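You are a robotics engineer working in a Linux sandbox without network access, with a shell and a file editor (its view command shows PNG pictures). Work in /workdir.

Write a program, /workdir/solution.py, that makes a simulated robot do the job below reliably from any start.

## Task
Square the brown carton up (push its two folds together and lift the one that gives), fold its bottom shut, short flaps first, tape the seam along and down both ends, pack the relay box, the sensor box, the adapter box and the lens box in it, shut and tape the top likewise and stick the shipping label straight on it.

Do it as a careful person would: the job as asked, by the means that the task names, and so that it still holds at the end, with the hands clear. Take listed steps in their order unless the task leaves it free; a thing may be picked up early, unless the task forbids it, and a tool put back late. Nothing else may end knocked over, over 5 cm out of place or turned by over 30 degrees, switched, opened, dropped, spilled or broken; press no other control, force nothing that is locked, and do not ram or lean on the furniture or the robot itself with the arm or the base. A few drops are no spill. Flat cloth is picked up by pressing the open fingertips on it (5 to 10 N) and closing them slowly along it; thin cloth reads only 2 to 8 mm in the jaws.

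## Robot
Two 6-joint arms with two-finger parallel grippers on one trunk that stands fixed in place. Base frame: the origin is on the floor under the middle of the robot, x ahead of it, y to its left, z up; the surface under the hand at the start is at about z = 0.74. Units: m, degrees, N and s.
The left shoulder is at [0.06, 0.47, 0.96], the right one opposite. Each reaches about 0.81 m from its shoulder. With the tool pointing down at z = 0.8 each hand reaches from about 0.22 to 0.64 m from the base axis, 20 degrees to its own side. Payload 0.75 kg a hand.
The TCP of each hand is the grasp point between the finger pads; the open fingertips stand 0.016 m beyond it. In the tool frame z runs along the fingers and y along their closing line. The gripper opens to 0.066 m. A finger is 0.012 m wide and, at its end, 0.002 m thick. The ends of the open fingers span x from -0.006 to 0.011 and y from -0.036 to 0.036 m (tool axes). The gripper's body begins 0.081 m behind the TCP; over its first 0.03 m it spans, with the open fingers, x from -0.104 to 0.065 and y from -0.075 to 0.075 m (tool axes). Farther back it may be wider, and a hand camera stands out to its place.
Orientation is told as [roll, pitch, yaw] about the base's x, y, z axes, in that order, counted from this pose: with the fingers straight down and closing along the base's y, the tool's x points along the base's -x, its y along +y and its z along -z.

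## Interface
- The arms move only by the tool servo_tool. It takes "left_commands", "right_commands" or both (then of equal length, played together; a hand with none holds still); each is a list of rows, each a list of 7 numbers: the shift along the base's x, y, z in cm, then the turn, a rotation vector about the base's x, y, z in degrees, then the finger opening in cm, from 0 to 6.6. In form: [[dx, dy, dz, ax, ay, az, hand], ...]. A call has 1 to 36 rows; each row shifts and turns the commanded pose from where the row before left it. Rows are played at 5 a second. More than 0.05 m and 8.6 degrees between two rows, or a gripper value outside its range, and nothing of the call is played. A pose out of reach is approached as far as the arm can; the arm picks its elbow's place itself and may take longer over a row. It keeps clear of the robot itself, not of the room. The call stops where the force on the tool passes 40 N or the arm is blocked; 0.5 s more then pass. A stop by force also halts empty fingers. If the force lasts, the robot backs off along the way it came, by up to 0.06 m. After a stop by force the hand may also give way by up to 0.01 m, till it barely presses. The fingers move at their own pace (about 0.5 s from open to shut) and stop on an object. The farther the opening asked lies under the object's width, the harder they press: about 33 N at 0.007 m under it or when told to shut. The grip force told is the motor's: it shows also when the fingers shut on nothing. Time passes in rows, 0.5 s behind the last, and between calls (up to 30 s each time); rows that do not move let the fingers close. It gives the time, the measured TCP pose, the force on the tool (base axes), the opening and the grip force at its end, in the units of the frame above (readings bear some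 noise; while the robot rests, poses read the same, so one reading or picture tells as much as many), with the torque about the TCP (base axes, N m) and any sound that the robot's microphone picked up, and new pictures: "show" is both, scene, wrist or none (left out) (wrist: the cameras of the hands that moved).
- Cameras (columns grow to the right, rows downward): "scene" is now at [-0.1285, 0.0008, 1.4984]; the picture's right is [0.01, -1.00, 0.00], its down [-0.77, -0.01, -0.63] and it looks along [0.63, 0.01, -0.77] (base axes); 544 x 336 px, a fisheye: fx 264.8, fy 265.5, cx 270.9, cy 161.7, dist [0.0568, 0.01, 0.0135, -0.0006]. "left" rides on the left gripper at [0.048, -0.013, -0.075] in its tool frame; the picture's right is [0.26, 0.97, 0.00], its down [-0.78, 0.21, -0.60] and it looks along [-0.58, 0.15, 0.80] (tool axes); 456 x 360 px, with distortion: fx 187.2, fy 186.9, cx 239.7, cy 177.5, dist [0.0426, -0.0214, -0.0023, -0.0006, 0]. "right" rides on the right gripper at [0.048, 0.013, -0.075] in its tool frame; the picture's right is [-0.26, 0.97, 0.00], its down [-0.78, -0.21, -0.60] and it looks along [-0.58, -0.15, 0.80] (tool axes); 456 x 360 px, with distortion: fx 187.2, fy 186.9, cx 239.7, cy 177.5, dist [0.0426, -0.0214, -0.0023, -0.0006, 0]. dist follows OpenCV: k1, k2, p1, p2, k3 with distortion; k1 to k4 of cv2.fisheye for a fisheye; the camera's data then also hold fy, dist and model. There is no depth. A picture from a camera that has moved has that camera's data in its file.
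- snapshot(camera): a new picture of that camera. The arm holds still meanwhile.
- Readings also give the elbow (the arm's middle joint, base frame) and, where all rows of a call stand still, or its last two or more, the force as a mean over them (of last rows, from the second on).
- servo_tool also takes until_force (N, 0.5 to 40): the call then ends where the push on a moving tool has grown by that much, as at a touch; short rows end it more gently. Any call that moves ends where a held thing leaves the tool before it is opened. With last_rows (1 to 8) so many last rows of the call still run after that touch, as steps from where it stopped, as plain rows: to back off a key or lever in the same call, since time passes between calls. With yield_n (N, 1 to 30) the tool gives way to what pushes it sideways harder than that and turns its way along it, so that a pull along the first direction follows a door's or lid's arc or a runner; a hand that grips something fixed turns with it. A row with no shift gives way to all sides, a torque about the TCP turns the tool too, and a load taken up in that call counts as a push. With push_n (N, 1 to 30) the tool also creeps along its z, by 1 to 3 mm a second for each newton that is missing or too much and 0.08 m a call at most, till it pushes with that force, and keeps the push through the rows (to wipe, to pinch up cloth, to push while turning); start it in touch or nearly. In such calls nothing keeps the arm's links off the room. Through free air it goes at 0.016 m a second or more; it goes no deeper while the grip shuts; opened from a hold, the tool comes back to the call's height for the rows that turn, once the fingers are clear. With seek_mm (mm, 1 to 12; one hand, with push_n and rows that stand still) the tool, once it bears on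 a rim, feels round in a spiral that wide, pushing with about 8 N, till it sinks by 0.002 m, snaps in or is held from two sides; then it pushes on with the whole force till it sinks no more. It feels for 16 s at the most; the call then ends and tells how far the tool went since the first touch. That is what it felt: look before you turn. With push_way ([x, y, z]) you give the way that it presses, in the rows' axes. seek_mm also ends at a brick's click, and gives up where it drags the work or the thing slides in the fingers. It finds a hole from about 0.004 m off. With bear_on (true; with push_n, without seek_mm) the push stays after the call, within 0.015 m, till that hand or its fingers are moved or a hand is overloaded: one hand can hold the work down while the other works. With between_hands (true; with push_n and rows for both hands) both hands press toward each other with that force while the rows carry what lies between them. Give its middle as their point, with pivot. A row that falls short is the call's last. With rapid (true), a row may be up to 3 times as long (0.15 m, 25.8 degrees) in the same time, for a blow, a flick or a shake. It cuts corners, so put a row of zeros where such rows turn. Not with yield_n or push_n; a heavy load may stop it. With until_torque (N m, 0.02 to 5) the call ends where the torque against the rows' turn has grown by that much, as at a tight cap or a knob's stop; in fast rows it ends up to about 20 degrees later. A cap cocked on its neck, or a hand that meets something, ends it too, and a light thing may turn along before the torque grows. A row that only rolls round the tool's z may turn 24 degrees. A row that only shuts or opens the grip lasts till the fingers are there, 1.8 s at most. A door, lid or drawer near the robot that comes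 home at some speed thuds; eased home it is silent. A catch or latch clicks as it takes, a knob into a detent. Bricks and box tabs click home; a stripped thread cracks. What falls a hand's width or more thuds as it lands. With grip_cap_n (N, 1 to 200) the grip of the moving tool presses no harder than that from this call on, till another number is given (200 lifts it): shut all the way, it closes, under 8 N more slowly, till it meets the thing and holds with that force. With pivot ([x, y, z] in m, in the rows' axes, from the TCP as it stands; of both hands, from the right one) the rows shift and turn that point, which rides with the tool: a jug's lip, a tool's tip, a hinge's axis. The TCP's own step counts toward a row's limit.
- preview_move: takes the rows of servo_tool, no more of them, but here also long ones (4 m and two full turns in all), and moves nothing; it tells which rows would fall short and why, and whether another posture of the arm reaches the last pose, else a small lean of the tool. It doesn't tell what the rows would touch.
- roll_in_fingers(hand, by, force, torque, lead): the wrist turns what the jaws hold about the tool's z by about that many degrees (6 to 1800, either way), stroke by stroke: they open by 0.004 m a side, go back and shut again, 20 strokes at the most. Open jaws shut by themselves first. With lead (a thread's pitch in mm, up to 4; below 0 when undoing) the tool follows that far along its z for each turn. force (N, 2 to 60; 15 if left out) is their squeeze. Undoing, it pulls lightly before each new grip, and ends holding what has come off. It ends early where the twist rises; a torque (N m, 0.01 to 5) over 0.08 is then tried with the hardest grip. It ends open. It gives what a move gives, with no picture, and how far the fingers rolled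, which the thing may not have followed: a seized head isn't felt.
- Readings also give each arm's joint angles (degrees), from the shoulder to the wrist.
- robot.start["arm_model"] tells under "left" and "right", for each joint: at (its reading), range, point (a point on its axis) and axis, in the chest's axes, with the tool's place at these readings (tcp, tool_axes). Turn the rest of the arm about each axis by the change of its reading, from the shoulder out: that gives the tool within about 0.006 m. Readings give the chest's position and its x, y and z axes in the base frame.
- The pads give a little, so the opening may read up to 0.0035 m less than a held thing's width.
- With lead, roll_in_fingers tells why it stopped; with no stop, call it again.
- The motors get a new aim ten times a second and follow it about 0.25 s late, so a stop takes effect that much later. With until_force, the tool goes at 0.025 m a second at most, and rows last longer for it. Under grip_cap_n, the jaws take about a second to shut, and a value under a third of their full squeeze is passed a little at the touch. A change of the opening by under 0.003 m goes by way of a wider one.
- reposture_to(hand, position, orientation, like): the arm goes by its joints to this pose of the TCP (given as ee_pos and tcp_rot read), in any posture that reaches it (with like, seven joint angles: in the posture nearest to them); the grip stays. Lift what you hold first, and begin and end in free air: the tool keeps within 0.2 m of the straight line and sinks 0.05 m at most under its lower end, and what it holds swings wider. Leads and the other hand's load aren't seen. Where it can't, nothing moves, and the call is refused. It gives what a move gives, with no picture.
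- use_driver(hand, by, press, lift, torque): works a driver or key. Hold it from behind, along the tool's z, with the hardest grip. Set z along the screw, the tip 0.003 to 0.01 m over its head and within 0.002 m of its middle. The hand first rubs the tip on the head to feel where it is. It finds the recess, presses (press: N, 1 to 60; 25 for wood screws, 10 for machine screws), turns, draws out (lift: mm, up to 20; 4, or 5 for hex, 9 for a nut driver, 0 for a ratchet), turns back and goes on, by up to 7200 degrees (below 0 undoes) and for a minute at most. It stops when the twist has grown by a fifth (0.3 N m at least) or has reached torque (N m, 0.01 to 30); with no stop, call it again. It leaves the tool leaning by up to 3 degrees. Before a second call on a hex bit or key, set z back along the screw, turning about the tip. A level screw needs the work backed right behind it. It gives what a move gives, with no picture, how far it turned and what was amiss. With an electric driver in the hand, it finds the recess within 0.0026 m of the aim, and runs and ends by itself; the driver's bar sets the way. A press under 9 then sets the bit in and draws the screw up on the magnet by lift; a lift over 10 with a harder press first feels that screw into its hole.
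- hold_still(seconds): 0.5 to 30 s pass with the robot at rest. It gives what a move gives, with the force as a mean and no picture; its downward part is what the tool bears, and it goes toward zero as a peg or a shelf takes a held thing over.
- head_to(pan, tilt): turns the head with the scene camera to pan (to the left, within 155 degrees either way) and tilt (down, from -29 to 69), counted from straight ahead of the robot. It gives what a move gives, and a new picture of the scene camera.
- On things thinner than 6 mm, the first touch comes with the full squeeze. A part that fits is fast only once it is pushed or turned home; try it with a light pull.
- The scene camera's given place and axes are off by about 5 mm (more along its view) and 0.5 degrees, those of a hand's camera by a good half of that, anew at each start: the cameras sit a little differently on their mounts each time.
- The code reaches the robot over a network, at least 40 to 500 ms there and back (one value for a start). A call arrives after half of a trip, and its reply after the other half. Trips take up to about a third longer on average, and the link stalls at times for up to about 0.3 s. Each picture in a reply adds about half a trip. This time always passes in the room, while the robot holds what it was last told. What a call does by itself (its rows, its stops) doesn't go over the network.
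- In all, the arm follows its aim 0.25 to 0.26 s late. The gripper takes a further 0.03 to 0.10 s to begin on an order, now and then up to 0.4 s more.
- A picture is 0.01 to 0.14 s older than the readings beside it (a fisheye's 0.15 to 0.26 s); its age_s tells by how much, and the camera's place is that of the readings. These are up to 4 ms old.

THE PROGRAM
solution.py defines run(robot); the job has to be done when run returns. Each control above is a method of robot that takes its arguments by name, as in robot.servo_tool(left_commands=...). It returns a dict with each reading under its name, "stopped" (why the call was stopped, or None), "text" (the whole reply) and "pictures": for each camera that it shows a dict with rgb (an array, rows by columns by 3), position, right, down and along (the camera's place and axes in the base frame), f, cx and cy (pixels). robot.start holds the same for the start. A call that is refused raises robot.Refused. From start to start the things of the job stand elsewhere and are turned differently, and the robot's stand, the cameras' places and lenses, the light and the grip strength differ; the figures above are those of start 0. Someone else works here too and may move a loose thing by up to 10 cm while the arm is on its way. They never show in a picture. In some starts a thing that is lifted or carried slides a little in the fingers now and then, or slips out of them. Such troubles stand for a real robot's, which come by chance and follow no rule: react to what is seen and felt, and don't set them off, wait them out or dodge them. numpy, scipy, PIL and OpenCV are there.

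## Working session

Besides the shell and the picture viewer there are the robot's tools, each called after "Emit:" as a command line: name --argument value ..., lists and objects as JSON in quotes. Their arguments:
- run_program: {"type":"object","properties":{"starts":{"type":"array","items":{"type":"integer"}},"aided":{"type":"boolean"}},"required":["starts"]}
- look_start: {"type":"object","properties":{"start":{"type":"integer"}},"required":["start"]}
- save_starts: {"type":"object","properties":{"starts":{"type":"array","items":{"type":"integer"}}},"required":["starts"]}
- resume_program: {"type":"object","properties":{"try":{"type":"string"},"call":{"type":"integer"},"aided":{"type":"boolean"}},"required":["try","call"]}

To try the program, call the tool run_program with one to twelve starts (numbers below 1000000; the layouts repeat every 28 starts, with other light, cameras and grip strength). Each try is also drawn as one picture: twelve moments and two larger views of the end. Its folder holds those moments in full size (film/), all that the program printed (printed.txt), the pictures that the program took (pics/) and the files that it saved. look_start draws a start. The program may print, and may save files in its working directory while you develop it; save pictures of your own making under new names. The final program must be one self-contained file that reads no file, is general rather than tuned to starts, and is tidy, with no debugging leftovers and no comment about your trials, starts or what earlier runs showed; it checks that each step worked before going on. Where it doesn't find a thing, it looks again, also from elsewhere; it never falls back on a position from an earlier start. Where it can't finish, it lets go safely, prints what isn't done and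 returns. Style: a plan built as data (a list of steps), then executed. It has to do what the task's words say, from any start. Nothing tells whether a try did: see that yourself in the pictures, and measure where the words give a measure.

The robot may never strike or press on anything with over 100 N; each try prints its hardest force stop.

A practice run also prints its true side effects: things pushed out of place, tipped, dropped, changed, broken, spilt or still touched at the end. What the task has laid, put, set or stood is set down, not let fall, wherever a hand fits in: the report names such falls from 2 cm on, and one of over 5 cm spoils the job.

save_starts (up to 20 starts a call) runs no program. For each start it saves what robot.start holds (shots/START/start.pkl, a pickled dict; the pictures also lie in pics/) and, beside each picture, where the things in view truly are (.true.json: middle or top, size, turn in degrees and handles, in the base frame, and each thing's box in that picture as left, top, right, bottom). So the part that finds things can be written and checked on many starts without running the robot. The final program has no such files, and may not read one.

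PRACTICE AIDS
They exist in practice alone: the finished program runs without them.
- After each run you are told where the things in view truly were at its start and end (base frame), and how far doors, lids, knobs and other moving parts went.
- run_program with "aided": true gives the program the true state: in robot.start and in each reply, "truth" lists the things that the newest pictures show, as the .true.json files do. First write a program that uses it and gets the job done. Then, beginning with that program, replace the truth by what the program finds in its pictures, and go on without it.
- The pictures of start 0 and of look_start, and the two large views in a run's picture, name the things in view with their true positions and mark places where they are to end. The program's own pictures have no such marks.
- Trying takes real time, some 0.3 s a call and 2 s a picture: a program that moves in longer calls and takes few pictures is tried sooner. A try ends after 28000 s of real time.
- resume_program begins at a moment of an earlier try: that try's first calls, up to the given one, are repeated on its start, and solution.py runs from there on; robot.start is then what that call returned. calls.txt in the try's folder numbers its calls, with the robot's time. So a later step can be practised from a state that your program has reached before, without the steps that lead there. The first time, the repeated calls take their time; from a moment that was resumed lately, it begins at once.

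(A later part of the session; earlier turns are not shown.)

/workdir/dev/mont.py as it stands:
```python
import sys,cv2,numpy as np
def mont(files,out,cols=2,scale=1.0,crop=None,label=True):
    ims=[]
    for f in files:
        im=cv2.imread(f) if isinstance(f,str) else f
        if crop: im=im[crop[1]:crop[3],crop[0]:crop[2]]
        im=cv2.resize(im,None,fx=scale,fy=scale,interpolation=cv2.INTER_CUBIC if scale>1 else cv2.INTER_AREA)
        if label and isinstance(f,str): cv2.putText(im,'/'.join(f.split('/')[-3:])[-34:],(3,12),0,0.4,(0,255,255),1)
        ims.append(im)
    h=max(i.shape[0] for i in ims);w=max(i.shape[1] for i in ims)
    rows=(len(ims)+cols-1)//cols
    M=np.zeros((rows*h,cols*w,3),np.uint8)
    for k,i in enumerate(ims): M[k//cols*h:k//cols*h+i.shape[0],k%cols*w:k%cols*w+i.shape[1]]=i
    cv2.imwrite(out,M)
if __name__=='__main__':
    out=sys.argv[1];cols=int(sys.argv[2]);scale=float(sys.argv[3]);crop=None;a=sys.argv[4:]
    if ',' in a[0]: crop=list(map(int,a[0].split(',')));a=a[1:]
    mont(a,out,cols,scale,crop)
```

```bash
cd /workdir && cat src/g_tape.py src/h_pack.py
```

```text
# ---------------------------------------------------------------- the tape gun

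GUN_WEIGHT = 2.8
GUN_BALLS = np.array([[-0.005, 0.005, 0, 0.028], [-0.045, 0.02, 0, 0.035], [-0.1055, 0.06, 0, 0.056], [-0.27, 0.033, 0, 0.025]])


def on_handle(pitch, x=-0.181, z=-0.016):
    """The pose of the right hand on the gun's handle."""
    return pose([x, 0.032, z], rot(Y, -pitch) @ rot(Z, 180) @ DOWN)


def on_its_nose(place, angle, pitch=None, **grip):
    """The same where the gun has been raised by an angle about its nose, pivoting between the fingertips."""
    raised = turned(place, at(place, [0.012, 0, -0.029]), place[:3, 1], angle)
    return raised @ on_handle(5 + angle if pitch is None else pitch, **grip)


def hold_gun(job, grip, weight=GUN_WEIGHT):
    """Notes the pose of the hand on the gun."""
    job.gun_grip, gun = grip, inv(grip)
    balls = np.c_[at(gun, GUN_BALLS[:, :3]), GUN_BALLS[:, 3]]
    job.right.carry(job.gun, balls, weight, at(gun, [-0.11, 0.04, 0]), gun[:3, 3])


def check_gun(job):
    """Looks how the gun sits in the fingers."""
    expect(0.017 < job.right.gap < 0.028, "the tape gun is not in the fingers")
    view, spread = job.look("right"), [0.01, 0.0015, 0.006, 1.5, 4, 1.5, 0, 0]
    usual = pose([-0.181, 0.033, -0.012], on_handle(51)[:3, :3])
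    fits = [Fit([view], job.gun.shape, job.right.now @ inv(grip), spread, 30, None, grip[:3, 3])
            for grip in (usual, job.gun_grip)]
    best = max(fits, key=lambda fit: fit.count)
    held(job, best)  #D
    expect(best.quality > 0.4, "the tape gun does not sit in the fingers as it should")
    hold_gun(job, inv(best.T) @ job.right.now)


def take_gun(job):
    """Grips the handle and raises the gun on its nose, till the handle's end bears on the gripper."""
    if job.right.holds is job.gun:
        return
    job.find(job.gun)
    place = job.approach(job.gun, lambda T: job.travel("right", shifted(on_its_nose(T, 0), 0.055 * Z), grip=0.045))
    job.go(leg(right=shifted(on_its_nose(place, 0), 0.05 * Z)), leg(0.02, right=on_its_nose(place, 0)),
           leg(rows=4, right_grip=0.0205))
    expect(0.021 < job.right.gap < 0.028, "the tape gun's handle was missed")
    note("  light gap", job.right.gap, job.readings["right_gripper_force"])  #D
    job.gun_place = place if job.gun_place is None else job.gun_place
    hold_gun(job, on_handle(52), GUN_WEIGHT / 2)
    job.insist(*[leg(0.02, right=on_its_nose(place, 45 * s, 5 + 50 * s)) for s in np.linspace(0, 1, 8)[1:]])
    job.go(leg(rows=3, right_grip=0))
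    hold_gun(job, on_handle(52))
    job.lift(0.1, "right")
    check_gun(job)


def put_gun_back(job):
    if job.right.holds is not job.gun:
        return

    def raised(angle, up=0.0):
        return shifted(on_its_nose(job.gun_place, angle, x=job.gun_grip[0, 3] - 0.004, z=job.gun_grip[2, 3]), up * Z)

    job.travel("right", raised(47, 0.1))
    check_gun(job)
    job.go(leg(right=raised(47, 0.02)), leg(0.006, right=raised(47)))
    job.right.weight /= 2
    job.go(*[leg(right=raised(angle)) for angle in np.linspace(47, 0, 8)[1:]])
    job.right.carry()
    job.go(leg(rows=3, right_grip=0.045), leg(right=raised(0, 0.1)))
    job.gun.T = job.gun_place
    job.park("right")
    job.find(job.gun)


def gun_over(y, z, lean):
    """The gun with its roller at a point over the seam, its handle leaning back to the right."""
    return pose([0, y, z], rot(X, lean) @ np.column_stack([-Z, -Y, -X]))


def lay_strip(job):
    """Lays tape up the carton's right end and along the seam, and cuts it beyond the left end."""
    carton, wall = job.carton, -HALF_LENGTH - 0.012
    take_gun(job)

    def roller(y, z, lean, inward=0.0, down=0.0, brace=None, **more):
        top = carton.top
        if brace is not None:
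            more.update(left_push=-brace * Z - 0.3 * inward * top[:3, 1])
        return leg(right=top @ gun_over(y, z, lean) @ job.gun_grip, right_push=inward * top[:3, 1] - down * Z, **more)

    def hover(_):
        if job.left.holds is None:
            job.travel("left", over_seam(carton, 0.078, 0.06), grip=OPEN)
        job.travel("right", carton.top @ gun_over(-0.19, 0.02, 40) @ job.gun_grip)

    job.approach(carton, hover)
    if job.left.holds is None:
        steady(job, 0.078)
    job.go(roller(-0.17, -0.02, 52), roller(-0.145, -0.036, 60))
    check_gun(job)
    job.go(roller(-0.135, -0.038, 60, brace=14), roller(wall, -0.038, 60, step=0.007))
    probe(job, "wall")  #D
    stuck = job.heard("rip")
    for z, force in ((-0.038, 7), (-0.038, 9), (-0.034, 10), (-0.029, 11), (-0.024, 12)):
        job.go(roller(wall, z, 60, force, brace=14, rows=3))
        probe(job, "press")  #D
        stuck = stuck or job.heard("rip")
        if stuck:
            break
    expect(stuck, "the tape does not take on the carton's end")
    job.go(roller(wall, z, 60, force + 1, rows=2), roller(wall, -0.002, 63, force + 1, step=0.005),
           roller(wall, 0.021, 57, force - 2, step=0.005), roller(-0.115, 0.029, 50, rows=2),
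           roller(-0.108, 0.028, 3, brace=10, rows=3))
    unbroken = not job.heard("snap")
    check_gun(job)
    job.go(roller(-0.102, 0.014, 0, rows=3), roller(-0.102, 0.013, 0, down=5.5, rows=3),
           roller(-0.03, 0.013, 0, down=5.5, step=0.012), roller(0, 0.013, 2, down=5.5, step=0.012))
    probe(job, "middle")  #D
    expect(job.heard("rip"), "no tape runs off along the seam")
    unbroken = unbroken and not job.heard("snap")
    job.left.carry()
    job.go(leg(left=shifted(job.left.goal, 0.03 * Z + 0.02 * Y)))
    job.travel("left", pose([0.29, 0.26, carton.top[2, 3] + 0.05], axes([0.1, -0.55, -0.83], y=X)))
    for force in (5, 7, 9):
        job.go(roller(0.085, 0.013, 14, down=force, step=0.015), roller(0.106, 0.013, 16, down=force, step=0.007),
               roller(0.107, 0.013, 16, down=force, rows=2), roller(0.118, 0.013, 20, step=0.006),
               roller(0.145, 0.013, 20, step=0.01))
        job.go(roller(0.15, -0.016, 18, step=0.006))
        if not job.heard("snap"):
            job.go(roller(0.149, -0.03, 14, step=0.004))
        if job.heard("snap"):
            break
        note("NOT CUT")  #D
        job.go(roller(0.15, 0.025, 16), roller(0.08, 0.022, 14))
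    expect(job.heard("snap"), "the tape is not cut")
    job.go(roller(0.165, 0, 18), roller(0.16, 0.05, 25), roller(-0.16, 0.06, 20))
    job.find(carton)
    tape_seen(job)  #D
    expect(unbroken, "the tape has skipped a piece")


def spin(job, quarter, place):
    """Turns the carton a quarter round to the left, with a finger at one corner and the gun's side at the other.

    The first quarter takes the seam from across the robot to along it, the second one takes it on to across.
    """
    carton = job.carton
    half = (HALF_WIDTH, HALF_LENGTH) if quarter == 1 else (HALF_LENGTH, HALF_WIDTH)
    goal = level(*place, carton.top[2, 3])
    take_gun(job)

    def start():
        yaw = wrap(yaw_of(carton.T) - 90 * (quarter - 1) - 60, 180) + 60
        return level(*carton.T[:2, 3], yaw, carton.top[2, 3])

    def hands(share, gap, z=-0.03):
        T = between(start(), goal, share)
        s = np.clip((yaw_of(T) - 12) / 90, 0, 1)
        finger = rot(X, 25 * s - 35) @ rot(Y, 8 + 17 * s) @ axes(-Z, x=X)
        gun = rot(Z, -52 - 26 * s) @ gun_over(0, 0, 10)[:3, :3]
        return {"left": T @ pose([half[0] + gap, half[1] - 0.028, z], finger) @ pose([0.0085, 0, 0]),
                "right": T @ pose([-half[0] - 0.012 - gap, 0.028 - half[1], z], gun) @ pose([0, 0, 0.029]) @ job.gun_grip}

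    job.find(carton)
    job.travel("left", hands(0, 0.02, 0.05)["left"], grip=0)
    job.travel("right", hands(0, 0.02, 0.05)["right"])
    check_gun(job)
    steps = int(max(20, yaw_of(goal) - yaw_of(start())) / 5)
    job.go(leg(**hands(0, 0.02)), leg(0.008, **hands(0, 0.003)))
    job.insist(*[leg(**hands(share, 0)) for share in np.linspace(0, 1, steps + 1)[1:]])
    job.go(leg(0.01, **hands(1, 0.02)), leg(**hands(1, 0.02, 0.05)))
    carton.T = level(*place[:2], place[2] - 6 - 90 * (quarter - 1))
    job.travel("left", pose([0.36, 0.17, carton.top[2, 3] + 0.08], rot(X, -30) @ rot(Z, -90) @ DOWN))
    job.find(carton)
    expect(yaw_of(start()) > yaw_of(goal) - 20, "the carton did not turn")
# ---------------------------------------------------------------- packing

# Each box's row in the carton (near or far) and its place along the row.
SLOTS = {"relay": (-1, -0.04), "sensor": (1, -0.044), "adapter": (1, 0.052), "lens": (-1, 0.054)}


def on_box(name):
    """The pose of the left hand on a box."""
    return pose([0.006 * (SLOTS[name][1] > 0), 0, BOXES[name][2] - 0.014], rot(Y, 9) @ DOWN)


def in_slot(job, name):
    """The pose of that hand when the box rests in its slot, leaning toward the middle so that the fingers have room."""
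    (row, y), width = SLOTS[name], BOXES[name][1]
    box = turned(level(row * (0.01 + width / 2), y, -90 * np.sign(y), 0), np.array([row * 0.01, 0, 0]), Y, -row * 13)
    return job.carton.T @ pose([0, 0, 2 * CARD]) @ box @ on_box(name)


def grasp_for(job, name):
    """The pose in which to take a box up where it stands; none if it is out of reach or hemmed in."""
    arm, box, found = job.left, job.boxes[name], []
    roll = arm.posture(in_slot(job, name))[0][5]
    for turn in (0, 180):
        T = box.T @ pose(R=rot(Z, turn)) @ on_box(name)
        q, miss = arm.posture(T)
        arm.grip = OPEN
        balls = arm.balls(q)
        gap = min((thing.distance(balls[:, :3]) - balls[:, 3]).min() for thing in job.things if thing is not box)
        if miss < 0.001 and abs(q[5]) < 168 and arm.stretch(T) < 0.595 and gap > 0.002:
            found.append((abs(q[5] - roll), turn, T))
    return min(found)[2] if found else None


def draw_near(job, name):
    """Draws a box that cannot be taken up where it stands, under the fingertips, to a place that is free and near."""
    arm, box = job.left, job.boxes[name]
    height, others = BOXES[name][2], [thing for thing in job.things if thing is not box]

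    def cost(spot):
        way = np.linspace(box.T[:3, 3], spot, 12)[2:] + 0.02 * Z
        gaps = np.min([thing.distance(way) for thing in others], 0)
        return 20 * max(0, 0.05 - gaps.min()) + 20 * max(0, 0.075 - gaps[-1]) + spot[0]

    def touch(T, roll, up):
        return within_reach(arm, T @ pose([0, 0, height + up], rot(Z, roll) @ DOWN))

    def room(roll):
        found = [arm.posture(touch(T, roll, 0.02)) for T in (box.T, goal)]
        if any(miss > 0.002 for _, miss in found) or abs(found[0][0][5] - found[1][0][5]) > 150:
            return -1
        return min(job.clearance("left", q) for q, _ in found)

    def hover(T):
        job.travel("left", touch(T, max((0, 90, 180, 270), key=room), 0.07), grip=0.028)

    spot = min(job.spots, key=cost)
    goal = pose(spot, rot(Z, yaw_of(box.T) - wrap(yaw_of(box.T), 180)))
    arm.grip = 0.028
    start = job.approach(box, hover, "scene", "left")
    roll = max((0, 90, 180, 270), key=room)
    job.go(leg(left=touch(start, roll, 0.015)), leg(rows=3, left=touch(start, roll, 0.002), left_push=-3.5 * Z),
           *[leg(0.015, left=touch(between(start, goal, s), roll, 0.002), left_push=-3.5 * Z) for s in np.linspace(0, 1, 9)[1:]],
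           leg(rows=2, left=touch(goal, roll, 0.004)), leg(left=touch(goal, roll, 0.08)))
    box.T = goal
    job.find(box, "scene", "left")


def bring_in_reach(job, name):
    job.find(job.boxes[name])
    for _ in range(3):
        if grasp_for(job, name) is not None:
            return
        draw_near(job, name)
    expect(grasp_for(job, name) is not None, f"the {name} box cannot be brought within reach")


def clear_the_way(job, name):
    """Draws a box near at once, so that it is not in the way of another."""
    job.find(job.boxes[name])
    draw_near(job, name)


def has_box(job, name):
    return job.left.holds is job.boxes[name] and abs(job.left.gap - BOXES[name][1]) < 0.006


def take_box(job, name):
    arm, box, (length, width, _, _) = job.left, job.boxes[name], BOXES[name]

    def hover(_):
        if grasp_for(job, name) is None:
            bring_in_reach(job, name)
        job.travel("left", within_reach(arm, shifted(grasp_for(job, name), 0.09 * Z)), grip=OPEN)
        job.go(leg(left=within_reach(arm, shifted(grasp_for(job, name), 0.05 * Z), 0.603)))

    arm.carry()
    bring_in_reach(job, name)
    job.approach(box, hover, "scene", "left")
    T = grasp_for(job, name)
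    expect(T is not None and near(arm.goal, T, 0.15, 60), f"the {name} box is out of reach")
    job.go(leg(left=within_reach(arm, shifted(T, 0.045 * Z), 0.603)), leg(0.015, left=T),
           leg(rows=4, left_grip=width - 0.012))
    expect(abs(arm.gap - width) < 0.006, f"the {name} box was missed")
    arm.carry(box, [[x * length / 4, 0, 0, width / 2 + 0.005] for x in (-1, 1)])
    job.spots.append(box.T[:3, 3])
    job.go(leg(left=within_reach(arm, shifted(T, 0.05 * Z), 0.603)), leg(left=within_reach(arm, shifted(T, 0.2 * Z))))
    expect(has_box(job, name), f"the {name} box has slipped out")


def pack(job, name):
    """Takes a box up with the left hand and sets it down in its slot."""
    arm = job.left

    def above(up, inward, limit=0.6):
        return within_reach(arm, shifted(in_slot(job, name), up * Z - SLOTS[name][0] * inward * job.carton.T[:3, 0]), limit)

    if not has_box(job, name):
        take_box(job, name)
    job.find(job.carton)
    job.approach(job.carton, lambda _: job.travel("left", above(0.2, 0.012, 0.59)))
    in_hand(job, name)  #D
    expect(has_box(job, name), f"the {name} box has slipped out")
    job.go(leg(left=above(0.1, 0.008)), leg(left=above(0.035, 0.002, 1)), leg(0.008, left=above(0.001, 0, 1)))
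    expect(reached(job, 0.012, "left"), f"the {name} box does not go down in its slot")
    job.go(leg(rows=3, left_grip=BOXES[name][1] + 0.006), leg(0.015, left=above(0.035, 0.002, 1)),
           leg(left=above(0.1, 0.008)), leg(left=above(0.2, 0.012, 0.59)))
    arm.carry()
    job.things.remove(job.boxes[name])
    packed(job, name)  #D
```

```bash
cd /workdir && cat src/i_label.py src/k_plan.py; cat dev/make.sh dev/ed.py dev/s.sh dev/l.sh; cat dev/harness.py
```

```text
# ---------------------------------------------------------------- the label

def push_left(job, y):
    """Pushes the carton to the left, so that the right hand can come at its top nearly level."""
    def pusher(along, z):
        return job.carton.top @ pose([0, along - HALF_LENGTH, z], rot(X, 50) @ rot(Z, 90) @ DOWN)

    job.park("left")
    job.approach(job.carton, lambda _: job.travel("right", pusher(-0.04, 0.02), grip=OPEN))
    by = max(0, y - job.carton.T[1, 3])
    job.go(leg(right=pusher(-0.02, -0.05)), leg(0.015, right=pusher(by, -0.05)), leg(right=pusher(by - 0.04, -0.03)),
           leg(right=pusher(by - 0.06, 0.08)))
    job.carton.T = job.carton.T @ pose(by * Y)
    expect(job.find(job.carton)[1, 3] > y - 0.03, "the carton does not slide")


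def on_label(T, depth, pitch, up=0.0):
    """The pose of the right hand that pinches the label's end this deep."""
    return T @ pose([depth - LABEL / 2, 0, up], rot(Y, pitch) @ rot(Z, 20) @ axes(X, x=-Y))


def take_label(job):
    job.find(job.label)
    T = job.approach(job.label, lambda T: job.travel("right", on_label(T, -0.06, 25, 0.07), -1, 0.03))
    job.go(leg(right=on_label(T, -0.02, 15)), leg(0.01, right=on_label(T, 0.012, 15, -0.002)), leg(rows=4, right_grip=0),
           leg(0.005, right=on_label(T, 0.01, 10, 0.02)), leg(0.015, right=on_label(T, 0, 10, 0.1)))
    job.right.carry(Thing("label", [], T, 0, 0))


def stick_label(job):
    """Lays the label along the seam, its free end first, and presses it on piece by piece."""
    carton, twist = job.carton, 0.0

    def place():
        return carton.top @ level(-0.03, -0.02, 90, 0.002)

    def held(up, pitch):
        T = on_label(place(), LABEL - np.sqrt(0.102 ** 2 - 0.9 * min(up, 0.07) ** 2), pitch, up)
        return turned(T, T[:3, 3], Z, -twist)

    def presser(x, up):
        return place() @ pose([x, 0, up], axes([-0.5, 0, -0.86], x=Z))

    def tap(x):
        return [leg(left=presser(x, 0.014)), leg(0.008, left=presser(x, 0.002)), leg(rows=3, left=presser(x, 0), left_push=-8 * Z)]

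    def hover(_):
        job.travel("right", held(0.1, 12), -1)
        job.travel("left", presser(0.09, 0.07), grip=0.04)

    job.find(carton)
    job.approach(carton, hover)
    job.go(leg(right=held(0.072, 12)))
    guess = pose(job.right.now[:3, 3], place()[:3, :3] @ rot(Y, 30)) @ pose([LABEL / 2 - 0.012, 0, 0])
    fit = Fit([job.look("scene")], label_shape(), guess, [0.008, 0.008, 0.004, 3, 6, 8, 0, 0], 6, "card")
    fit = Fit([job.look("scene"), job.look("left")], label_shape(), fit.T, [0.008, 0.008, 0.004, 3, 6, 6, 0, 0], 12, "card")
    expect(fit.quality > 0.4, "the label is not in the fingers")
    twist = wrap(yaw_of(fit.T @ pose(R=rot(Z, -90))) - yaw_of(carton.T))
    note("label", show(fit.T), round(fit.quality, 2), "twist", round(twist, 1), truth("shipping label", "centre"), truth("shipping label", "yaw"))  #D
    job.go(leg(right=held(0.072, 12), rows=2), leg(0.008, right=held(0.045, 12)), leg(0.005, right=held(0.025, 17)),
           leg(0.005, right=held(0.006, 22)))
    job.go(*tap(0.04), leg(left=presser(0.04, 0.014)), *tap(-0.005))
    job.go(leg(rows=3, right=shifted(job.right.goal, 0.003 * Z), right_grip=0.008))
    job.right.carry()
    job.go(leg(0.005, right=shifted(job.right.goal, -0.03 * place()[:3, 0])))
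    job.go(leg(right=shifted(job.right.goal, 0.03 * Z - 0.05 * place()[:3, 0])), leg(left=presser(-0.005, 0.014)),
           *tap(-0.04), leg(left=presser(-0.04, 0.014)), leg(left=presser(0.05, 0.09)))
    job.park("left")
    job.find(carton)
    fit = locate(job.look("scene"), label_shape(), place(), 0.03, 15, behind="card")
    note("label on", show(inv(place()) @ fit.T), round(fit.quality, 2))  #D
    expect(fit.quality > 0.6 and abs(yaw_of(inv(place()) @ fit.T)) < 6, "the label does not lie straight on the carton")


# ---------------------------------------------------------------- the job

def finish(job):
    job.lift(0.08, *HANDS)


PLAN = [
    ("calibrate the arms and cameras", calibrate),
    ("find the things", find_all),
    ("square the carton up", square_up),
    ("stand it bottom up", stand_bottom_up),
    ("fold the short bottom flaps", fold_short_flaps, 150),
    ("fold the long bottom flaps", fold_long_flaps),
    ("tape the bottom seam from one end", lay_strip),
    ("turn the carton a quarter round", spin, 1, (0.36, -0.01, 102)),
    ("turn it another quarter", spin, 2, (0.375, -0.05, 108)),
    ("tape the bottom seam from the other end", lay_strip),
    ("put the tape gun down", put_gun_back),
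    ("ends", lambda job: ends_seen(job)),  #D
    ("turn the carton upright", turn_upright),
    ("spread the long top flaps", spread_long_flaps),
    ("pack the relay box", pack, "relay"),
    ("pack the sensor box", pack, "sensor"),
    ("draw the lens box near", clear_the_way, "lens"),
    ("pack the adapter box", pack, "adapter"),
    ("pack the lens box", pack, "lens"),
    ("fold the short top flaps", fold_short_flaps, 135),
    ("fold the long top flaps", fold_long_flaps),
    ("tape the top seam from one end", lay_strip),
    ("turn the carton a quarter round", spin, 1, (0.36, -0.01, 104)),
    ("turn it another quarter", spin, 2, (0.375, -0.05, 115)),
    ("tape the top seam from the other end", lay_strip),
    ("put the tape gun back", put_gun_back),
    ("ends", lambda job: ends_seen(job)),  #D
    ("make room for the label", push_left, 0.07),
    ("take the label", take_label),
    ("stick the label on", stick_label),
    ("clear the hands", finish),
]


def back_off(job):
    """Draws the hands back from what they touch; only the one that holds the flaps shut stays."""
    for hand, arm in job.arms.items():
        if arm.holds is not job.carton:
            if arm.holds is None and arm.gap > arm.grip + 0.002:
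                job.insist(leg(rows=3, **{hand + "_grip": min(OPEN, arm.gap + 0.01)}))
            back = shifted(arm.now, 0.01 * Z - 0.025 * arm.now[:3, 2])
            job.insist(leg(0.015, **{hand: back}), leg(**{hand: shifted(back, 0.06 * Z)}))


def attempt(job, step, *arguments):
    """Carries a step out, three times at the most, and tells whether it worked."""
    for _ in range(3):
        try:
            step(job, *arguments)
            return True
        except Trouble as trouble:
            note("TROUBLE", trouble)  #D
            print(f"Trouble: {trouble}.")
        try:
            back_off(job)
        except Trouble:
            break
    return False


def run(robot):
    job = Job(robot)
    for number, (words, step, *arguments) in enumerate(PLAN):
        begin(words)  #D
        if not attempt(job, step, *arguments):
            print("Failed:", words); return  #D
            print("Not done: " + "; ".join(entry[0] for entry in PLAN[number:]) + ".")
            return
    print("The carton is packed, taped and labelled.")
cd /workdir
if [ "$1" = final ]; then cat src/*.py | grep -v '#D$' > solution.py; else cat src/*.py dev/harness.py "$@" > solution.py; fi
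python3 -m py_compile solution.py
def sub(f,a,b,n=1):
    f='/workdir/'+f;s=open(f).read();assert a in s,(f,a);open(f,'w').write(s.replace(a,b) if n==0 else s.replace(a,b,n))
def cut(f,a,b,new):
    """replaces from the start of a up to the start of b"""
    f='/workdir/'+f;s=open(f).read();i=s.index(a);j=s.index(b,i+1) if b else len(s);open(f,'w').write(s[:i]+new+s[j:])
# s.sh RUN: summary of all starts
for d in /workdir/runs/$1_*; do echo "--- $d"; awk '/ == /{h=$0;next} /TROUBLE|MOVED|SAID|look again|IK|resync|END|stopped|thud|out of reach|slip|NOT CUT/{if(h)print h;h="";print}' $d/log.txt | sed 's/ (the readings are.*//; s/the force on the tool passed its limit/F/' | cut -c1-150; done
# l.sh RUN START [from pattern]: log of a run
sed -n "/${3:-== square}/,\$p" /workdir/runs/$1_start$2/log.txt | grep -v ' route .* 0\.0[0-9]* \[' | sed 's/ (the readings are.*//; s/the force on the tool passed its limit/F/' | cut -c1-${W:-150}

import json,pickle,time
np.set_printoptions(precision=4,suppress=True,linewidth=220)
_log=[];_said=set();REC=[]
def note(*a,once=0):
    n=REC[0].n if REC else 0
    if once:
        if (a[:2],n) in _said: return
        _said.add((a[:2],n))
    if not _log: _log.append(open('log.txt','w'))
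    print(f'#{n}',*a,file=_log[0],flush=True)
def show(T): return '(%.1f %.1f %.1f y%.1f)'%(*(T[:3,3]*1000),yaw_of(T))
STD=('stops so far','taken','clock','left_','right_','chest','head pan','left joints','right joints','truth')
class Rec:
    def __init__(s,robot):
        s._r=robot;s.Refused=robot.Refused;s._f=open('rec.pkl','wb');s.start=robot.start;s.n=0;s.truth={};s.clock=0;REC.append(s)
        pickle.dump(dict(s.start),s._f)
    def __getattr__(s,name):
        def call(**kw):
            r=dict(getattr(s._r,name)(**kw));s.n+=1;s.clock=r.get('clock',s.clock)
            if name=='snapshot': s.truth={t['name'].replace('brown carton','c').strip():t for t in r.get('truth',[])}
            x=[l[:150] for l in r['text'].split('\n') if l and not l.startswith(STD) and l!='heard: rip']
            if x: note('  !',x)
            pickle.dump((name,kw,r),s._f);s._f.flush();return r
        return call
def truth(n,k): return REC[0].truth.get(n,{}).get(k) if REC else None
def begin(words): note('==',words,'t=%.0f'%REC[0].clock,time.strftime('%X'))
def flaps_now(): return ' '.join(f"{''.join(w[0] for w in n.split()[1:3])}:{t['now']:.0f}" for n,t in sorted(REC[0].truth.items()) if 'now' in t and n.startswith('c '))
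def seen(thing,fit):
    T=REC[0].truth;e=''
    if thing.name=='carton':
        t=T.get('c inside')
        if t and thing.stance is not None: e='err '+str(np.round((fit.T[:2,3]-t['top'][:2]-(thing.stance is ON_SIDE)*.045*fit.T[:2,0])*1000))+' %.0f'%wrap(yaw_of(fit.T)-t['yaw'],90)
        e+=' '+flaps_now()
    else:
        t=T.get({'tape gun':'red tape gun','label':'shipping label'}.get(thing.name,thing.name))
        if t: e='err '+str(np.round((at(fit.T,[-.1415,.0495,0] if thing.name=='tape gun' else [0,0,0])[:2]-t['centre'][:2])*1000))+' %.0f'%wrap(yaw_of(fit.T)-t['yaw'],90)
    note('  see',thing.name,show(fit.T),'q%.2f n%d'%(fit.quality,fit.count),e)
def held(job,fit):
    K=inv(fit.T)@job.right.now;t=REC[0].truth.get('red tape gun')
    note('  held',(K[:3,3]*1000).round(),'g%.0f tw%.1f'%(np.degrees(np.arctan2(K[0,2],K[0,0])),np.degrees(np.arcsin(K[0,1]))),'q%.2f'%fit.quality,'gap%.1f'%(job.right.gap*1000),t and ((at(fit.T,[-.1415,.0495,0])-t['centre'])*1000).round())
def probe(job,tag):
    e=at(inv(job.carton.top)@job.right.now,job.right.contact);note('  ',tag,(e*1000).round(),job.sounds)
def grips(job,T): note('  grips',*[str((at(inv(T)@a.now,[-.0085,0,0])*1000).round(1))+'F%.0f'%np.linalg.norm(job.readings[h+'_wrist_force']) for h,a in job.arms.items()])
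def tape_seen(job):
    v=job.look('scene');ys=np.arange(-.099,.1,.011)
    note('  tape',''.join(str(min(9,int(10*v.share('tape',at(job.carton.top,[(x,y,0) for x in(-.012,0,.012)]))))) for y in ys),'beside %.1f'%v.share('tape',at(job.carton.top,[(x,y,0) for x in(-.05,.05) for y in ys])))
def flaps_seen(job):
    v=job.look('left');note('  flaps',[[round(v.share('card',at(job.carton.hinges,[on_flap(s*WIDTH/2*X,a,r,0)+y*Y for r in(.055,.068) for y in(-.09,-.06,-.03)])),1) for a in(-30,0,25,45)] for s in(-1,1)])
def ends_seen(job):
    for h,s in SIDE.items():
        tg=at(job.carton.top,[0,s*HALF_LENGTH,-.04]);eye=at(job.carton.top,[-.02,s*(HALF_LENGTH+.15),.09])
        job.travel(h,eye_pose(h,eye,tg,0),grip=OPEN);v=job.look(h)
        note('  end',h,''.join(str(min(9,int(10*v.share('tape',at(job.carton.top,[(x,s*HALF_LENGTH,z) for x in(-.012,0,.012)]))))) for z in np.arange(-.006,-.1,-.006)))
    job.park(*HANDS)
def in_hand(job,name):
    job.look('left');t=REC[0].truth.get(name+' box')
    if t: note('  in hand',(at(inv(job.left.now),t['centre'])*1000).round(),'gap%.1f'%(job.left.gap*1000))
def packed(job,name):
    job.look('left');note('  packed',*[(n[0],(at(inv(job.carton.T),t['centre'])*1000).round().tolist(),round(wrap(t['yaw']-yaw_of(job.carton.T),90))) for n,t in REC[0].truth.items() if n.endswith('box') and n[:-4]==name])
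import builtins
def print(*a,**k):
    if 'file' in k: builtins.print(*a,**k)
    elif str(a[0]).startswith(('Failed','The carton is packed')): builtins.print(*a)
    else: note('  SAID',*a)
_run=run
def run(robot): _run(Rec(robot));note('END t=%.0f'%REC[0].clock,time.strftime('%X'))
```

```bash
cd /workdir && sed -n 108,160p src/a_geometry.py; sed -n 1,12p src/b_arms.py; grep -E " tape | flaps | end | in hand| packed" runs/048_*/log.txt | grep -v "==\|see \|!\|SAID\|TROUBLE" | sed 's/runs.048_start//; s/.log.txt//' | cut -c1-130
```

```text
    return pose(A[:3, 3] + s * (B[:3, 3] - A[:3, 3]), R)


def apart(A, B):
    """How far two poses are from each other: a length and an angle."""
    return np.linalg.norm(B[:3, 3] - A[:3, 3]), np.linalg.norm(rotvec(B[:3, :3] @ A[:3, :3].T))


def near(A, B, length, angle):
    far, turn = apart(A, B)
    return far < length and turn < angle


class Prism:
    """A convex body: a polygon, given counter-clockwise, drawn out along the z of its pose."""

    def __init__(self, polygon, low, high, T=np.eye(4), colour=None):
        polygon, self.colour = np.asarray(polygon, float), colour
        rings = [at(T, np.c_[polygon, np.full(len(polygon), z)]) for z in (low, high)]
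        self.corners = np.vstack(rings)
        self.edges = [(a, b) for ring in rings for a, b in zip(ring, np.roll(ring, -1, 0))] + list(zip(*rings))
        sides = unit(np.cross(np.roll(rings[0], -1, 0) - rings[0], T[:3, 2]))
        self.normals = np.vstack([sides, -T[:3, 2], T[:3, 2]])
        self.offsets = np.sum(self.normals * np.vstack([rings[0], rings[0][0], rings[1][0]]), 1)

    def distance(self, points):
        return (points @ self.normals.T - self.offsets).max(-1)

    def depth(self, eye, points):
        """Where the rays from the eye through the points enter the body: 1 at the point, infinite for a miss."""
        rate = (points - eye) @ self.normals.T
        rate[np.abs(rate) < 1e-12] = 1e-12
        reach = (self.offsets - self.normals @ eye) / rate
        enter, leave = np.where(rate < 0, reach, 0).max(-1), np.where(rate > 0, reach, np.inf).min(-1)
        return np.where(enter < leave, enter, np.inf)


def block(x, y, z, T=np.eye(4), colour=None):
    """A cuboid that spans these three ranges."""
    (x0, x1), (y0, y1) = sorted(x), sorted(y)
    return Prism([(x0, y0), (x1, y0), (x1, y1), (x0, y1)], min(z), max(z), T, colour)


def disc(centre, radius, z, colour=None):
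    angles = np.arange(0, 360, 15)
    return Prism(np.c_[cos(angles), sin(angles)] * radius * 1.006 + centre, min(z), max(z), colour=colour)


def both(half):
    return -half, half


# ---------------------------------------------------------------- the arms

class Arm:
    """Kinematics of one soft arm. All poses are those of the point between the fingertips."""

    JOINTS = [0, 1, 3, 4, 5, 6]
    PLAY = np.array([0.15, 0.15, 0.55, 0.2, 0.25, 0.18])
    PLAY_PER_LEVER = np.array([0, 2.2, 0, 0, 0, 0])
    SAG_PER_LEVER = np.array([0, 2.7, 1.5, 0, 0, 0])
    GIVE = np.array([0.4, 0.3, 0.2, 0.8, 0.5, 1.0])
    WRIST = np.array([0, 0, -0.216])
    BALLS = np.array([[0, 0, -0.05, 0.025], [0, -0.045, -0.125, 0.035], [0, 0.045, -0.125, 0.035],
10:#99   flaps [[0.2, 0.3, 0.4, 0.4], [0.0, 0.3, 0.5, 0.2]]
10:#123   tape 9999999999999999999 beside 0.0
10:#159   tape 9999999999999999999 beside 0.0
10:#168   end left 9999999999867867
10:#170   end right 7877898899999989
10:#199   in hand [ 7.  4. -1.] gap55.4
10:#202   packed ('r', [-40.0, -42.0, 22.0], -1)
10:#213   in hand [ 7.  4. -3.] gap49.4
10:#216   packed ('s', [27.0, -49.0, 23.0], -1)
15:#124   flaps [[0.3, 0.2, 0.5, 0.5], [0.0, 0.1, 0.2, 0.0]]
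15:#150   tape 9999999999999999999 beside 0.0
15:#186   tape 9999999999999999999 beside 0.0
15:#195   end left 9999999999777878
15:#197   end right 9999999999776666
16:#99   flaps [[0.2, 0.2, 0.4, 0.5], [0.0, 0.2, 0.2, 0.2]]
16:#124   tape 9999999999999999999 beside 0.0
16:#161   tape 9999999999999999999 beside 0.0
16:#170   end left 9999999999767677
16:#172   end right 9999999999876667
16:#201   in hand [-2.  8.  1.] gap55.5
16:#204   packed ('r', [-44.0, -37.0, 22.0], 0)
16:#215   in hand [-0.  8. -0.] gap49.3
16:#218   packed ('s', [27.0, -42.0, 23.0], -1)
16:#244   in hand [ 3. -8. -2.] gap52.5
16:#247   packed ('a', [25.0, 51.0, 24.0], -1)
16:#258   in hand [ 2. -8.  7.] gap47.3
16:#261   packed ('l', [-36.0, 52.0, 30.0], 0)
16:#282   flaps [[0.2, 0.3, 0.5, 0.5], [0.0, 0.0, 0.1, 0.1]]
16:#307   tape 9999999999999999999 beside 0.0
2:#108   flaps [[0.1, 0.1, 0.3, 0.4], [0.0, 0.1, 0.2, 0.0]]
3:#99   flaps [[0.2, 0.0, 0.0, 0.1], [0.0, 0.1, 0.1, 0.0]]
3:#123   tape 9999999999999999999 beside 0.0
3:#161   tape 9999999999999999999 beside 0.0
3:#170   end left 9999999999765556
3:#172   end right 9999999999433334
3:#201   in hand [-2.  7. -0.] gap55.4
3:#204   packed ('r', [-41.0, -37.0, 22.0], -2)
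3:#215   in hand [ 2.  7. -1.] gap49.1
3:#218   packed ('s', [29.0, -43.0, 23.0], -1)
3:#243   in hand [ 3. -6. -1.] gap52.3
3:#246   packed ('a', [27.0, 50.0, 24.0], -2)
3:#257   in hand [ 3. -6.  8.] gap47.3
3:#260   packed ('l', [-34.0, 53.0, 30.0], -1)
3:#281   flaps [[0.1, 0.0, 0.0, 0.1], [0.0, 0.0, 0.1, 0.0]]
3:#306   tape 9999999999999999999 beside 0.0
7:#103   flaps [[0.2, 0.1, 0.3, 0.3], [0.0, 0.1, 0.1, 0.1]]
7:#127   tape 9999999999999999999 beside 0.0
7:#164   tape 9999999999999999999 beside 0.0
9:#98   flaps [[0.4, 0.1, 0.3, 0.4], [0.3, 0.0, 0.0, 0.0]]
9:#122   tape 7889999999999999999 beside 0.0
9:#158   tape 8999999999999999999 beside 0.0
9:#167   end left 9999999999889777
9:#169   end right 9999999999877767
9:#198   in hand [ 2.  0. -2.] gap55.4
9:#201   packed ('r', [-33.0, -37.0, 22.0], 0)
9:#212   in hand [ 1. -1. -4.] gap49.4
9:#215   packed ('s', [36.0, -39.0, 23.0], 2)
9:#235   in hand [ 8. -1. -2.] gap52.5
9:#238   packed ('a', [33.0, 58.0, 24.0], -1)
9:#249   in hand [ 1. -0.  5.] gap47.3
9:#252   packed ('l', [-29.0, 52.0, 30.0], 0)
9:#273   flaps [[0.2, 0.2, 0.3, 0.4], [0.3, 0.0, 0.0, 0.0]]
9:#297   tape 9999999999999999999 beside 0.0
```

```bash
cd /workdir && cat dev/lib.py dev/dry.py dev/calls.py dev/replay.py; ls runs/048_start9; ls runs/048_start9/pics | wc -l
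```

```text
import json,pickle,glob,sys,time,os
def note(*a,**k): print(*a)
for f in sorted(glob.glob('/workdir/src/*.py')): exec(compile(open(f).read(),f,'exec'))
sys.path.insert(0,'/workdir/dev')
from mont import mont
np.set_printoptions(precision=4,suppress=True,linewidth=200)
def loadv(f,white=None):
    c=json.load(open(f[:-4]+'.json')); c['rgb']=cv2.imread(f)[:,:,::-1].copy(); v=View(c); v.balance(v.table_colour() if white is None else white); return v
def canvas(v,s=2): return cv2.resize(v.rgb[:,:,::-1].astype(np.uint8),None,fx=s,fy=s,interpolation=cv2.INTER_CUBIC)
def dots(im,uv,col,s=2,r=1):
    for p in np.reshape(uv,(-1,2)):
        if np.abs(p).max()<5000: cv2.circle(im,(int((p[0]+.5)*s*8-4),int((p[1]+.5)*s*8-4)),int(r*8),col,-1,cv2.LINE_AA,3)
def draw(im,fit,s=2,k=0,r=1):
    rim,e=fit.rims[k],fit.edges[k];uv=rim.pixels(fit.full)[0];ok=np.zeros(len(uv),bool);ok[e[0]]=np.abs(rim.misses(e,fit.full)-fit.x[8])<.8
    dots(im,uv[ok],(0,255,0),s,r);dots(im,uv[~ok],(255,0,255),s,r)
def recs(run):
    f=open(sorted(glob.glob(f'/workdir/runs/{run}*'))[0]+'/rec.pkl','rb');out=[]
    while True:
        try: out.append(pickle.load(f))
        except EOFError: return out
def show(T): return '(%.1f %.1f %.1f y%.1f)'%(*(T[:3,3]*1000),yaw_of(T))
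class Player:
    """a rig that only reads what a run recorded"""
    Refused=KeyError
    def __init__(s,run): s.R=recs(run);s.start=s.R[0];s.k=0
    def snapshot(s,camera): return s.R[s.k][2]
def shots_of(run,upto=None):
    P=Player(run);rig=Rig(P);out=[]
    for k in range(1,upto or len(P.R)):
        P.k=k;n,kw,r=P.R[k]
        if n=='snapshot':
            c=kw['camera'];v=rig.look(c);out.append((c,rig.arms[c].q if c in HANDS else None,v))
        else: rig.take(r)
    return rig,out,P
def rig22(run):
    """rig for old runs on start 22 with the calibration of 041"""
    if not os.path.exists('/tmp/c22.pkl'):
        rig,S,P=shots_of('041_start22');adjust(rig,S[:-1],locate(S[0][2],flat_carton(),level(.4,-.05,0),.16,45).T)
        pickle.dump((rig.mounts,{h:a.offset for h,a in rig.arms.items()},rig.whites),open('/tmp/c22.pkl','wb'))
    m,o,w=pickle.load(open('/tmp/c22.pkl','rb'));P=Player(run);rig=Rig(P);rig.mounts=m;rig.whites=w
    for h in HANDS: rig.arms[h].offset=o[h]
    return rig,P
def view_at(rig,P,k):
    for j in range(max(1,k-6),k): rig.readings.update(P.R[j][2])
    P.k=k;return rig.look(P.R[k][1]['camera'])
def truth_at(P,k): return {t['name'].replace('brown carton','c').strip():t for t in P.R[k][2].get('truth',[])}
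"""dry run of solution.py with a perfect robot and no vision"""
import os,sys,pickle,json,numpy as np
os.makedirs('/tmp/dry',exist_ok=True);os.chdir('/tmp/dry')
G={};exec(compile(open('/workdir/solution.py').read(),'/workdir/solution.py','exec'),G);globals().update(G)
ST=(sys.argv[1:] or [22])[0]
NOISE=float((sys.argv[2:] or [0])[0]);RNG=np.random.default_rng(int(ST));RIG=[];_i=Rig.__init__
def init(s,r): RIG.append(s);_i(s,r)
Rig.__init__=init
TR={}
for c in('scene','left','right'):
    for t in json.load(open(f'/workdir/shots/{ST}/pics/000_{c}.true.json'))['things']: TR.setdefault(t['name'],t)
def find(s,thing,*c):
    if thing not in s.things:
        t=TR.get({'tape gun':'red tape gun','label':'shipping label','carton':'brown carton'}.get(thing.name,thing.name))
        if t:
            T=level(*t['centre'][:2],t['yaw']+90*(thing.name in('label','carton')),thing.T[2,3])
            thing.T=T@pose({'carton':[0,-.075,0],'tape gun':[.1415,-.0495,0]}.get(thing.name,[0,0,0]))
        s.things.append(thing)
    elif thing.name=='carton' and thing.stance is None and len(s.things)>1: pl=[level(x,y,0) for x in(.36,.385) for y in np.arange(-.16,0,.004)];thing.T=pl[np.argmin(squaring_cost(s,pl))]
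    elif thing.name=='carton' and NOISE: thing.T=thing.T@level(*RNG.uniform(-1,1,3)*[.012,.012,5]*NOISE,0)
    return thing.T
Job.find=find;Job.approach=lambda s,t,h,*c:(h(t.T),t.T)[1]
G['adjust']=lambda *a:1
G['expect']=lambda ok,w: ok or ('reach' in w and note('EXPECT',w))
G['check_gun']=lambda job:0;G['tape_seen']=G['flaps_seen']=G['seen']=G['in_hand']=G['packed']=lambda *a:0;G['has_box']=lambda j,n:j.left.holds is j.boxes[n];G['has_opened']=lambda *a:1
class FF:
    def __init__(s,v,sh,T,*a,**k): s.T=T;s.quality=1;s.count=1;s.lean=0
G['Fit']=G['locate']=FF
Rig.heard=lambda s,w:True
class Fake:
    Refused=KeyError
    def __init__(s): s.start=pickle.load(open('/workdir/shots/%s/start.pkl'%ST,'rb'));s.t=0
    def __getattr__(s,name):
        def call(**kw):
            s.t+=.8+.2*len(kw.get('left_commands') or kw.get('right_commands') or [])+kw.get('seconds',0)
            r=dict(stopped=None,text='',pictures=s.start['pictures'],clock=s.t)
            for h,A in RIG[0].arms.items():
                q=A.aim-A.offset;T=A.fk(q)@pose(-TIP)
                r[h+'_ee_pos']=T[:3,3];r[h+'_tcp_rot']=Rotation.from_matrix(T[:3,:3]@DOWN).as_euler('xyz',degrees=True);r[h+'_joint angles']=np.insert(q,2,0);r[h+'_finger_gap']=A.grip
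            return r
        return call
class V: share=lambda *a:0
Rig.look=lambda s,c:V()
try: G['run'](Fake())
finally: print(''.join(l for l in open('log.txt') if not any(k in l for k in(' wall ',' press ',' middle ','grips'))))
"""calls.py RUN_START FROM TO: what the calls did"""
exec(open('/workdir/dev/lib.py').read())
R=recs(sys.argv[1])
for k in range(int(sys.argv[2]),int(sys.argv[3])+1):
    n,kw,r=R[k];s=f'{k} {n[:5]} '
    if n=='snapshot': print(s,kw['camera']);continue
    for h in HANDS:
        c=kw.get(h+'_commands')
        if c: s+=f"{h[0]}{len(c)} {(np.array(r[h+'_ee_pos'])*1000).round().astype(int).tolist()} r{np.round(r[h+'_tcp_rot']).astype(int).tolist()} F{np.round(r[h+'_wrist_force']).astype(int).tolist()} g{r[h+'_finger_gap']*1000:.0f} "
    print(s,(r['stopped'] or '')[:28],*[l for l in r['text'].split('\n') if l.startswith('heard')])
"""replay.py SOLUTION RUN FROM TO [hook.py]: runs a program on recorded replies; prints now-goal after each move"""
import os,sys,pickle,numpy as np
sol,run,A,B=sys.argv[1],sys.argv[2],int(sys.argv[3]),int(sys.argv[4])
f=open(f'/workdir/runs/{run}/rec.pkl','rb');src=open('/workdir/'+sol).read();hook=open(sys.argv[5]).read() if sys.argv[5:] else ''
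os.makedirs('/tmp/rp'+run,exist_ok=True);os.chdir('/tmp/rp'+run)
G={};exec(compile(src,sol,'exec'),G);P=print;globals().update(G);print=P
class Done(BaseException): pass
class Fake:
    Refused=KeyError;n=0
    def __init__(s): s.start=pickle.load(f)
    def __getattr__(s,name):
        def call(**kw):
            Fake.n+=1
            if Fake.n>B: raise Done
            n,k,r=pickle.load(f);assert n==name,(Fake.n,n,name);Fake.kw=kw;return r
        return call
_t=Rig.take
def report(s,r):
    if 'pictures' in r and 'camera' in Fake.kw: return
    print(Fake.n,*[f"{h[0]} {(a.now[:3,3]*1e3).round().astype(int).tolist()} err{((a.now-a.goal)[:3,3]*1e3).round().astype(int).tolist()} {apart(a.now,a.goal)[1]:.0f}d q5={a.q[4]:.0f}" for h,a in s.arms.items() if h+'_commands' in Fake.kw or Fake.kw.get('hand')==h],'STOP'*bool(r['stopped']))
def take(s,r):
    _t(s,r)
    if Fake.n>=A: report(s,r)
    return r
Rig.take=take
exec(hook)
try: G['run'](Fake())
except Done: pass
calls.txt
film
film.png
log.txt
pics
printed.txt
rec.pkl
solution.py
250
```

```bash
cd /workdir && grep -h "left the tool" runs/04[78]_*/log.txt | cut -c1-260 | sort | uniq | head -5; W=135 sh dev/l.sh 048 2 "== tape the bottom seam from one" | head -40; W=135 sh dev/l.sh 048 7 "== put the tape gun down" | head -30; python3 dev/calls.py 048_start7 165 175
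```

```text
#113   ! ['stopped in row 9 (right hand): the held thing left the tool; the commanded pose is now the measured one']
#189   ! ['stopped in row 7 (left hand): the held thing left the tool; the commanded pose is now the measured one']
#189   SAID Trouble: a move was stopped (stopped in row 7 (left hand): the held thing left the tool; the commanded pose is now the measured one).
#189 TROUBLE a move was stopped (stopped in row 7 (left hand): the held thing left the tool; the commanded pose is now the measured one)
#108 == tape the bottom seam from one end t=243 18:18:21
#109   see tape gun (555.0 -344.1 769.0 y2.5) q0.94 n93 
#111   see tape gun (555.2 -344.1 769.0 y2.5) q0.89 n75 err [-6. -4.] -0
#112   light gap 0.0221 10.0
#113   ! ['stopped in row 9 (right hand): the held thing left the tool; the commanded pose is now the measured one']
#116 TROUBLE the tape gun is not in the fingers
#116   SAID Trouble: the tape gun is not in the fingers.
#119   see carton (373.8 -41.9 740.0 y15.2) q0.96 n160 err [-4.  1.] 0 bb:86 bt:1 bw:88 fb:86 ft:2 lb:90 lt:-0 lw:92 rb:90
#120 TROUBLE the tape gun is not in the fingers
#120   SAID Trouble: the tape gun is not in the fingers.
#123   see carton (373.9 -42.0 740.0 y15.0) q0.96 n162 err [-4.  1.] 0 bb:84 bt:1 bw:88 fb:85 ft:2 lb:90 lt:-0 lw:92 rb:90
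#124 TROUBLE the tape gun is not in the fingers
#124   SAID Trouble: the tape gun is not in the fingers.
#125 END t=282 18:19:15
#164 == put the tape gun down t=399 18:22:20
#166   held [-195.   33.  -13.] g52 tw0.5 q0.59 gap21.7 [-2.  1. -3.]
#168   ! ['stopped in row 7 (right hand): F at 40 N
#168 TROUBLE a move was stopped (stopped in row 7 (right hand): F at 40 N)
#168   SAID Trouble: a move was stopped (stopped in row 7 (right hand): F at 40 N).
#171 TROUBLE the tape gun is not in the fingers
#171   SAID Trouble: the tape gun is not in the fingers.
#172 IK right 0.0031 [  18.   41.   16.   -1.  119. -174.]
#174 TROUBLE the tape gun is not in the fingers
#174   SAID Trouble: the tape gun is not in the fingers.
#175 IK right 0.0038 [  19.   46.    6.   -1.  124. -174.]
#176 END t=427 18:22:47
165 servo r28 [552, -309, 1014] r[0, 6, -168] F[-23, -7, -12] g22  
166 snaps  right
167 servo r7 [552, -311, 917] r[0, 6, -168] F[4, 1, 1] g22  
168 servo r7 [487, -324, 801] r[-1, 9, -168] F[5, 2, 2] g0  stopped in row 7 (right hand
169 servo l5 [287, 284, 1064] r[5, -33, -87] F[2, 0, -6] g66  
170 servo r5 [480, -325, 894] r[0, 8, -168] F[-2, -2, -7] g0  
171 servo r5 [548, -310, 1018] r[0, 5, -168] F[-20, -5, -8] g0  
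172 servo l5 [283, 299, 1152] r[5, -32, -87] F[-7, 1, -7] g66  
173 servo r5 [540, -313, 1109] r[0, 4, -168] F[-18, -6, -10] g0  
174 servo r4 [548, -309, 1020] r[0, 4, -168] F[22, 7, 6] g0  
175 servo l5 [280, 314, 1237] r[6, -32, -86] F[-6, 0, -10] g66  
```

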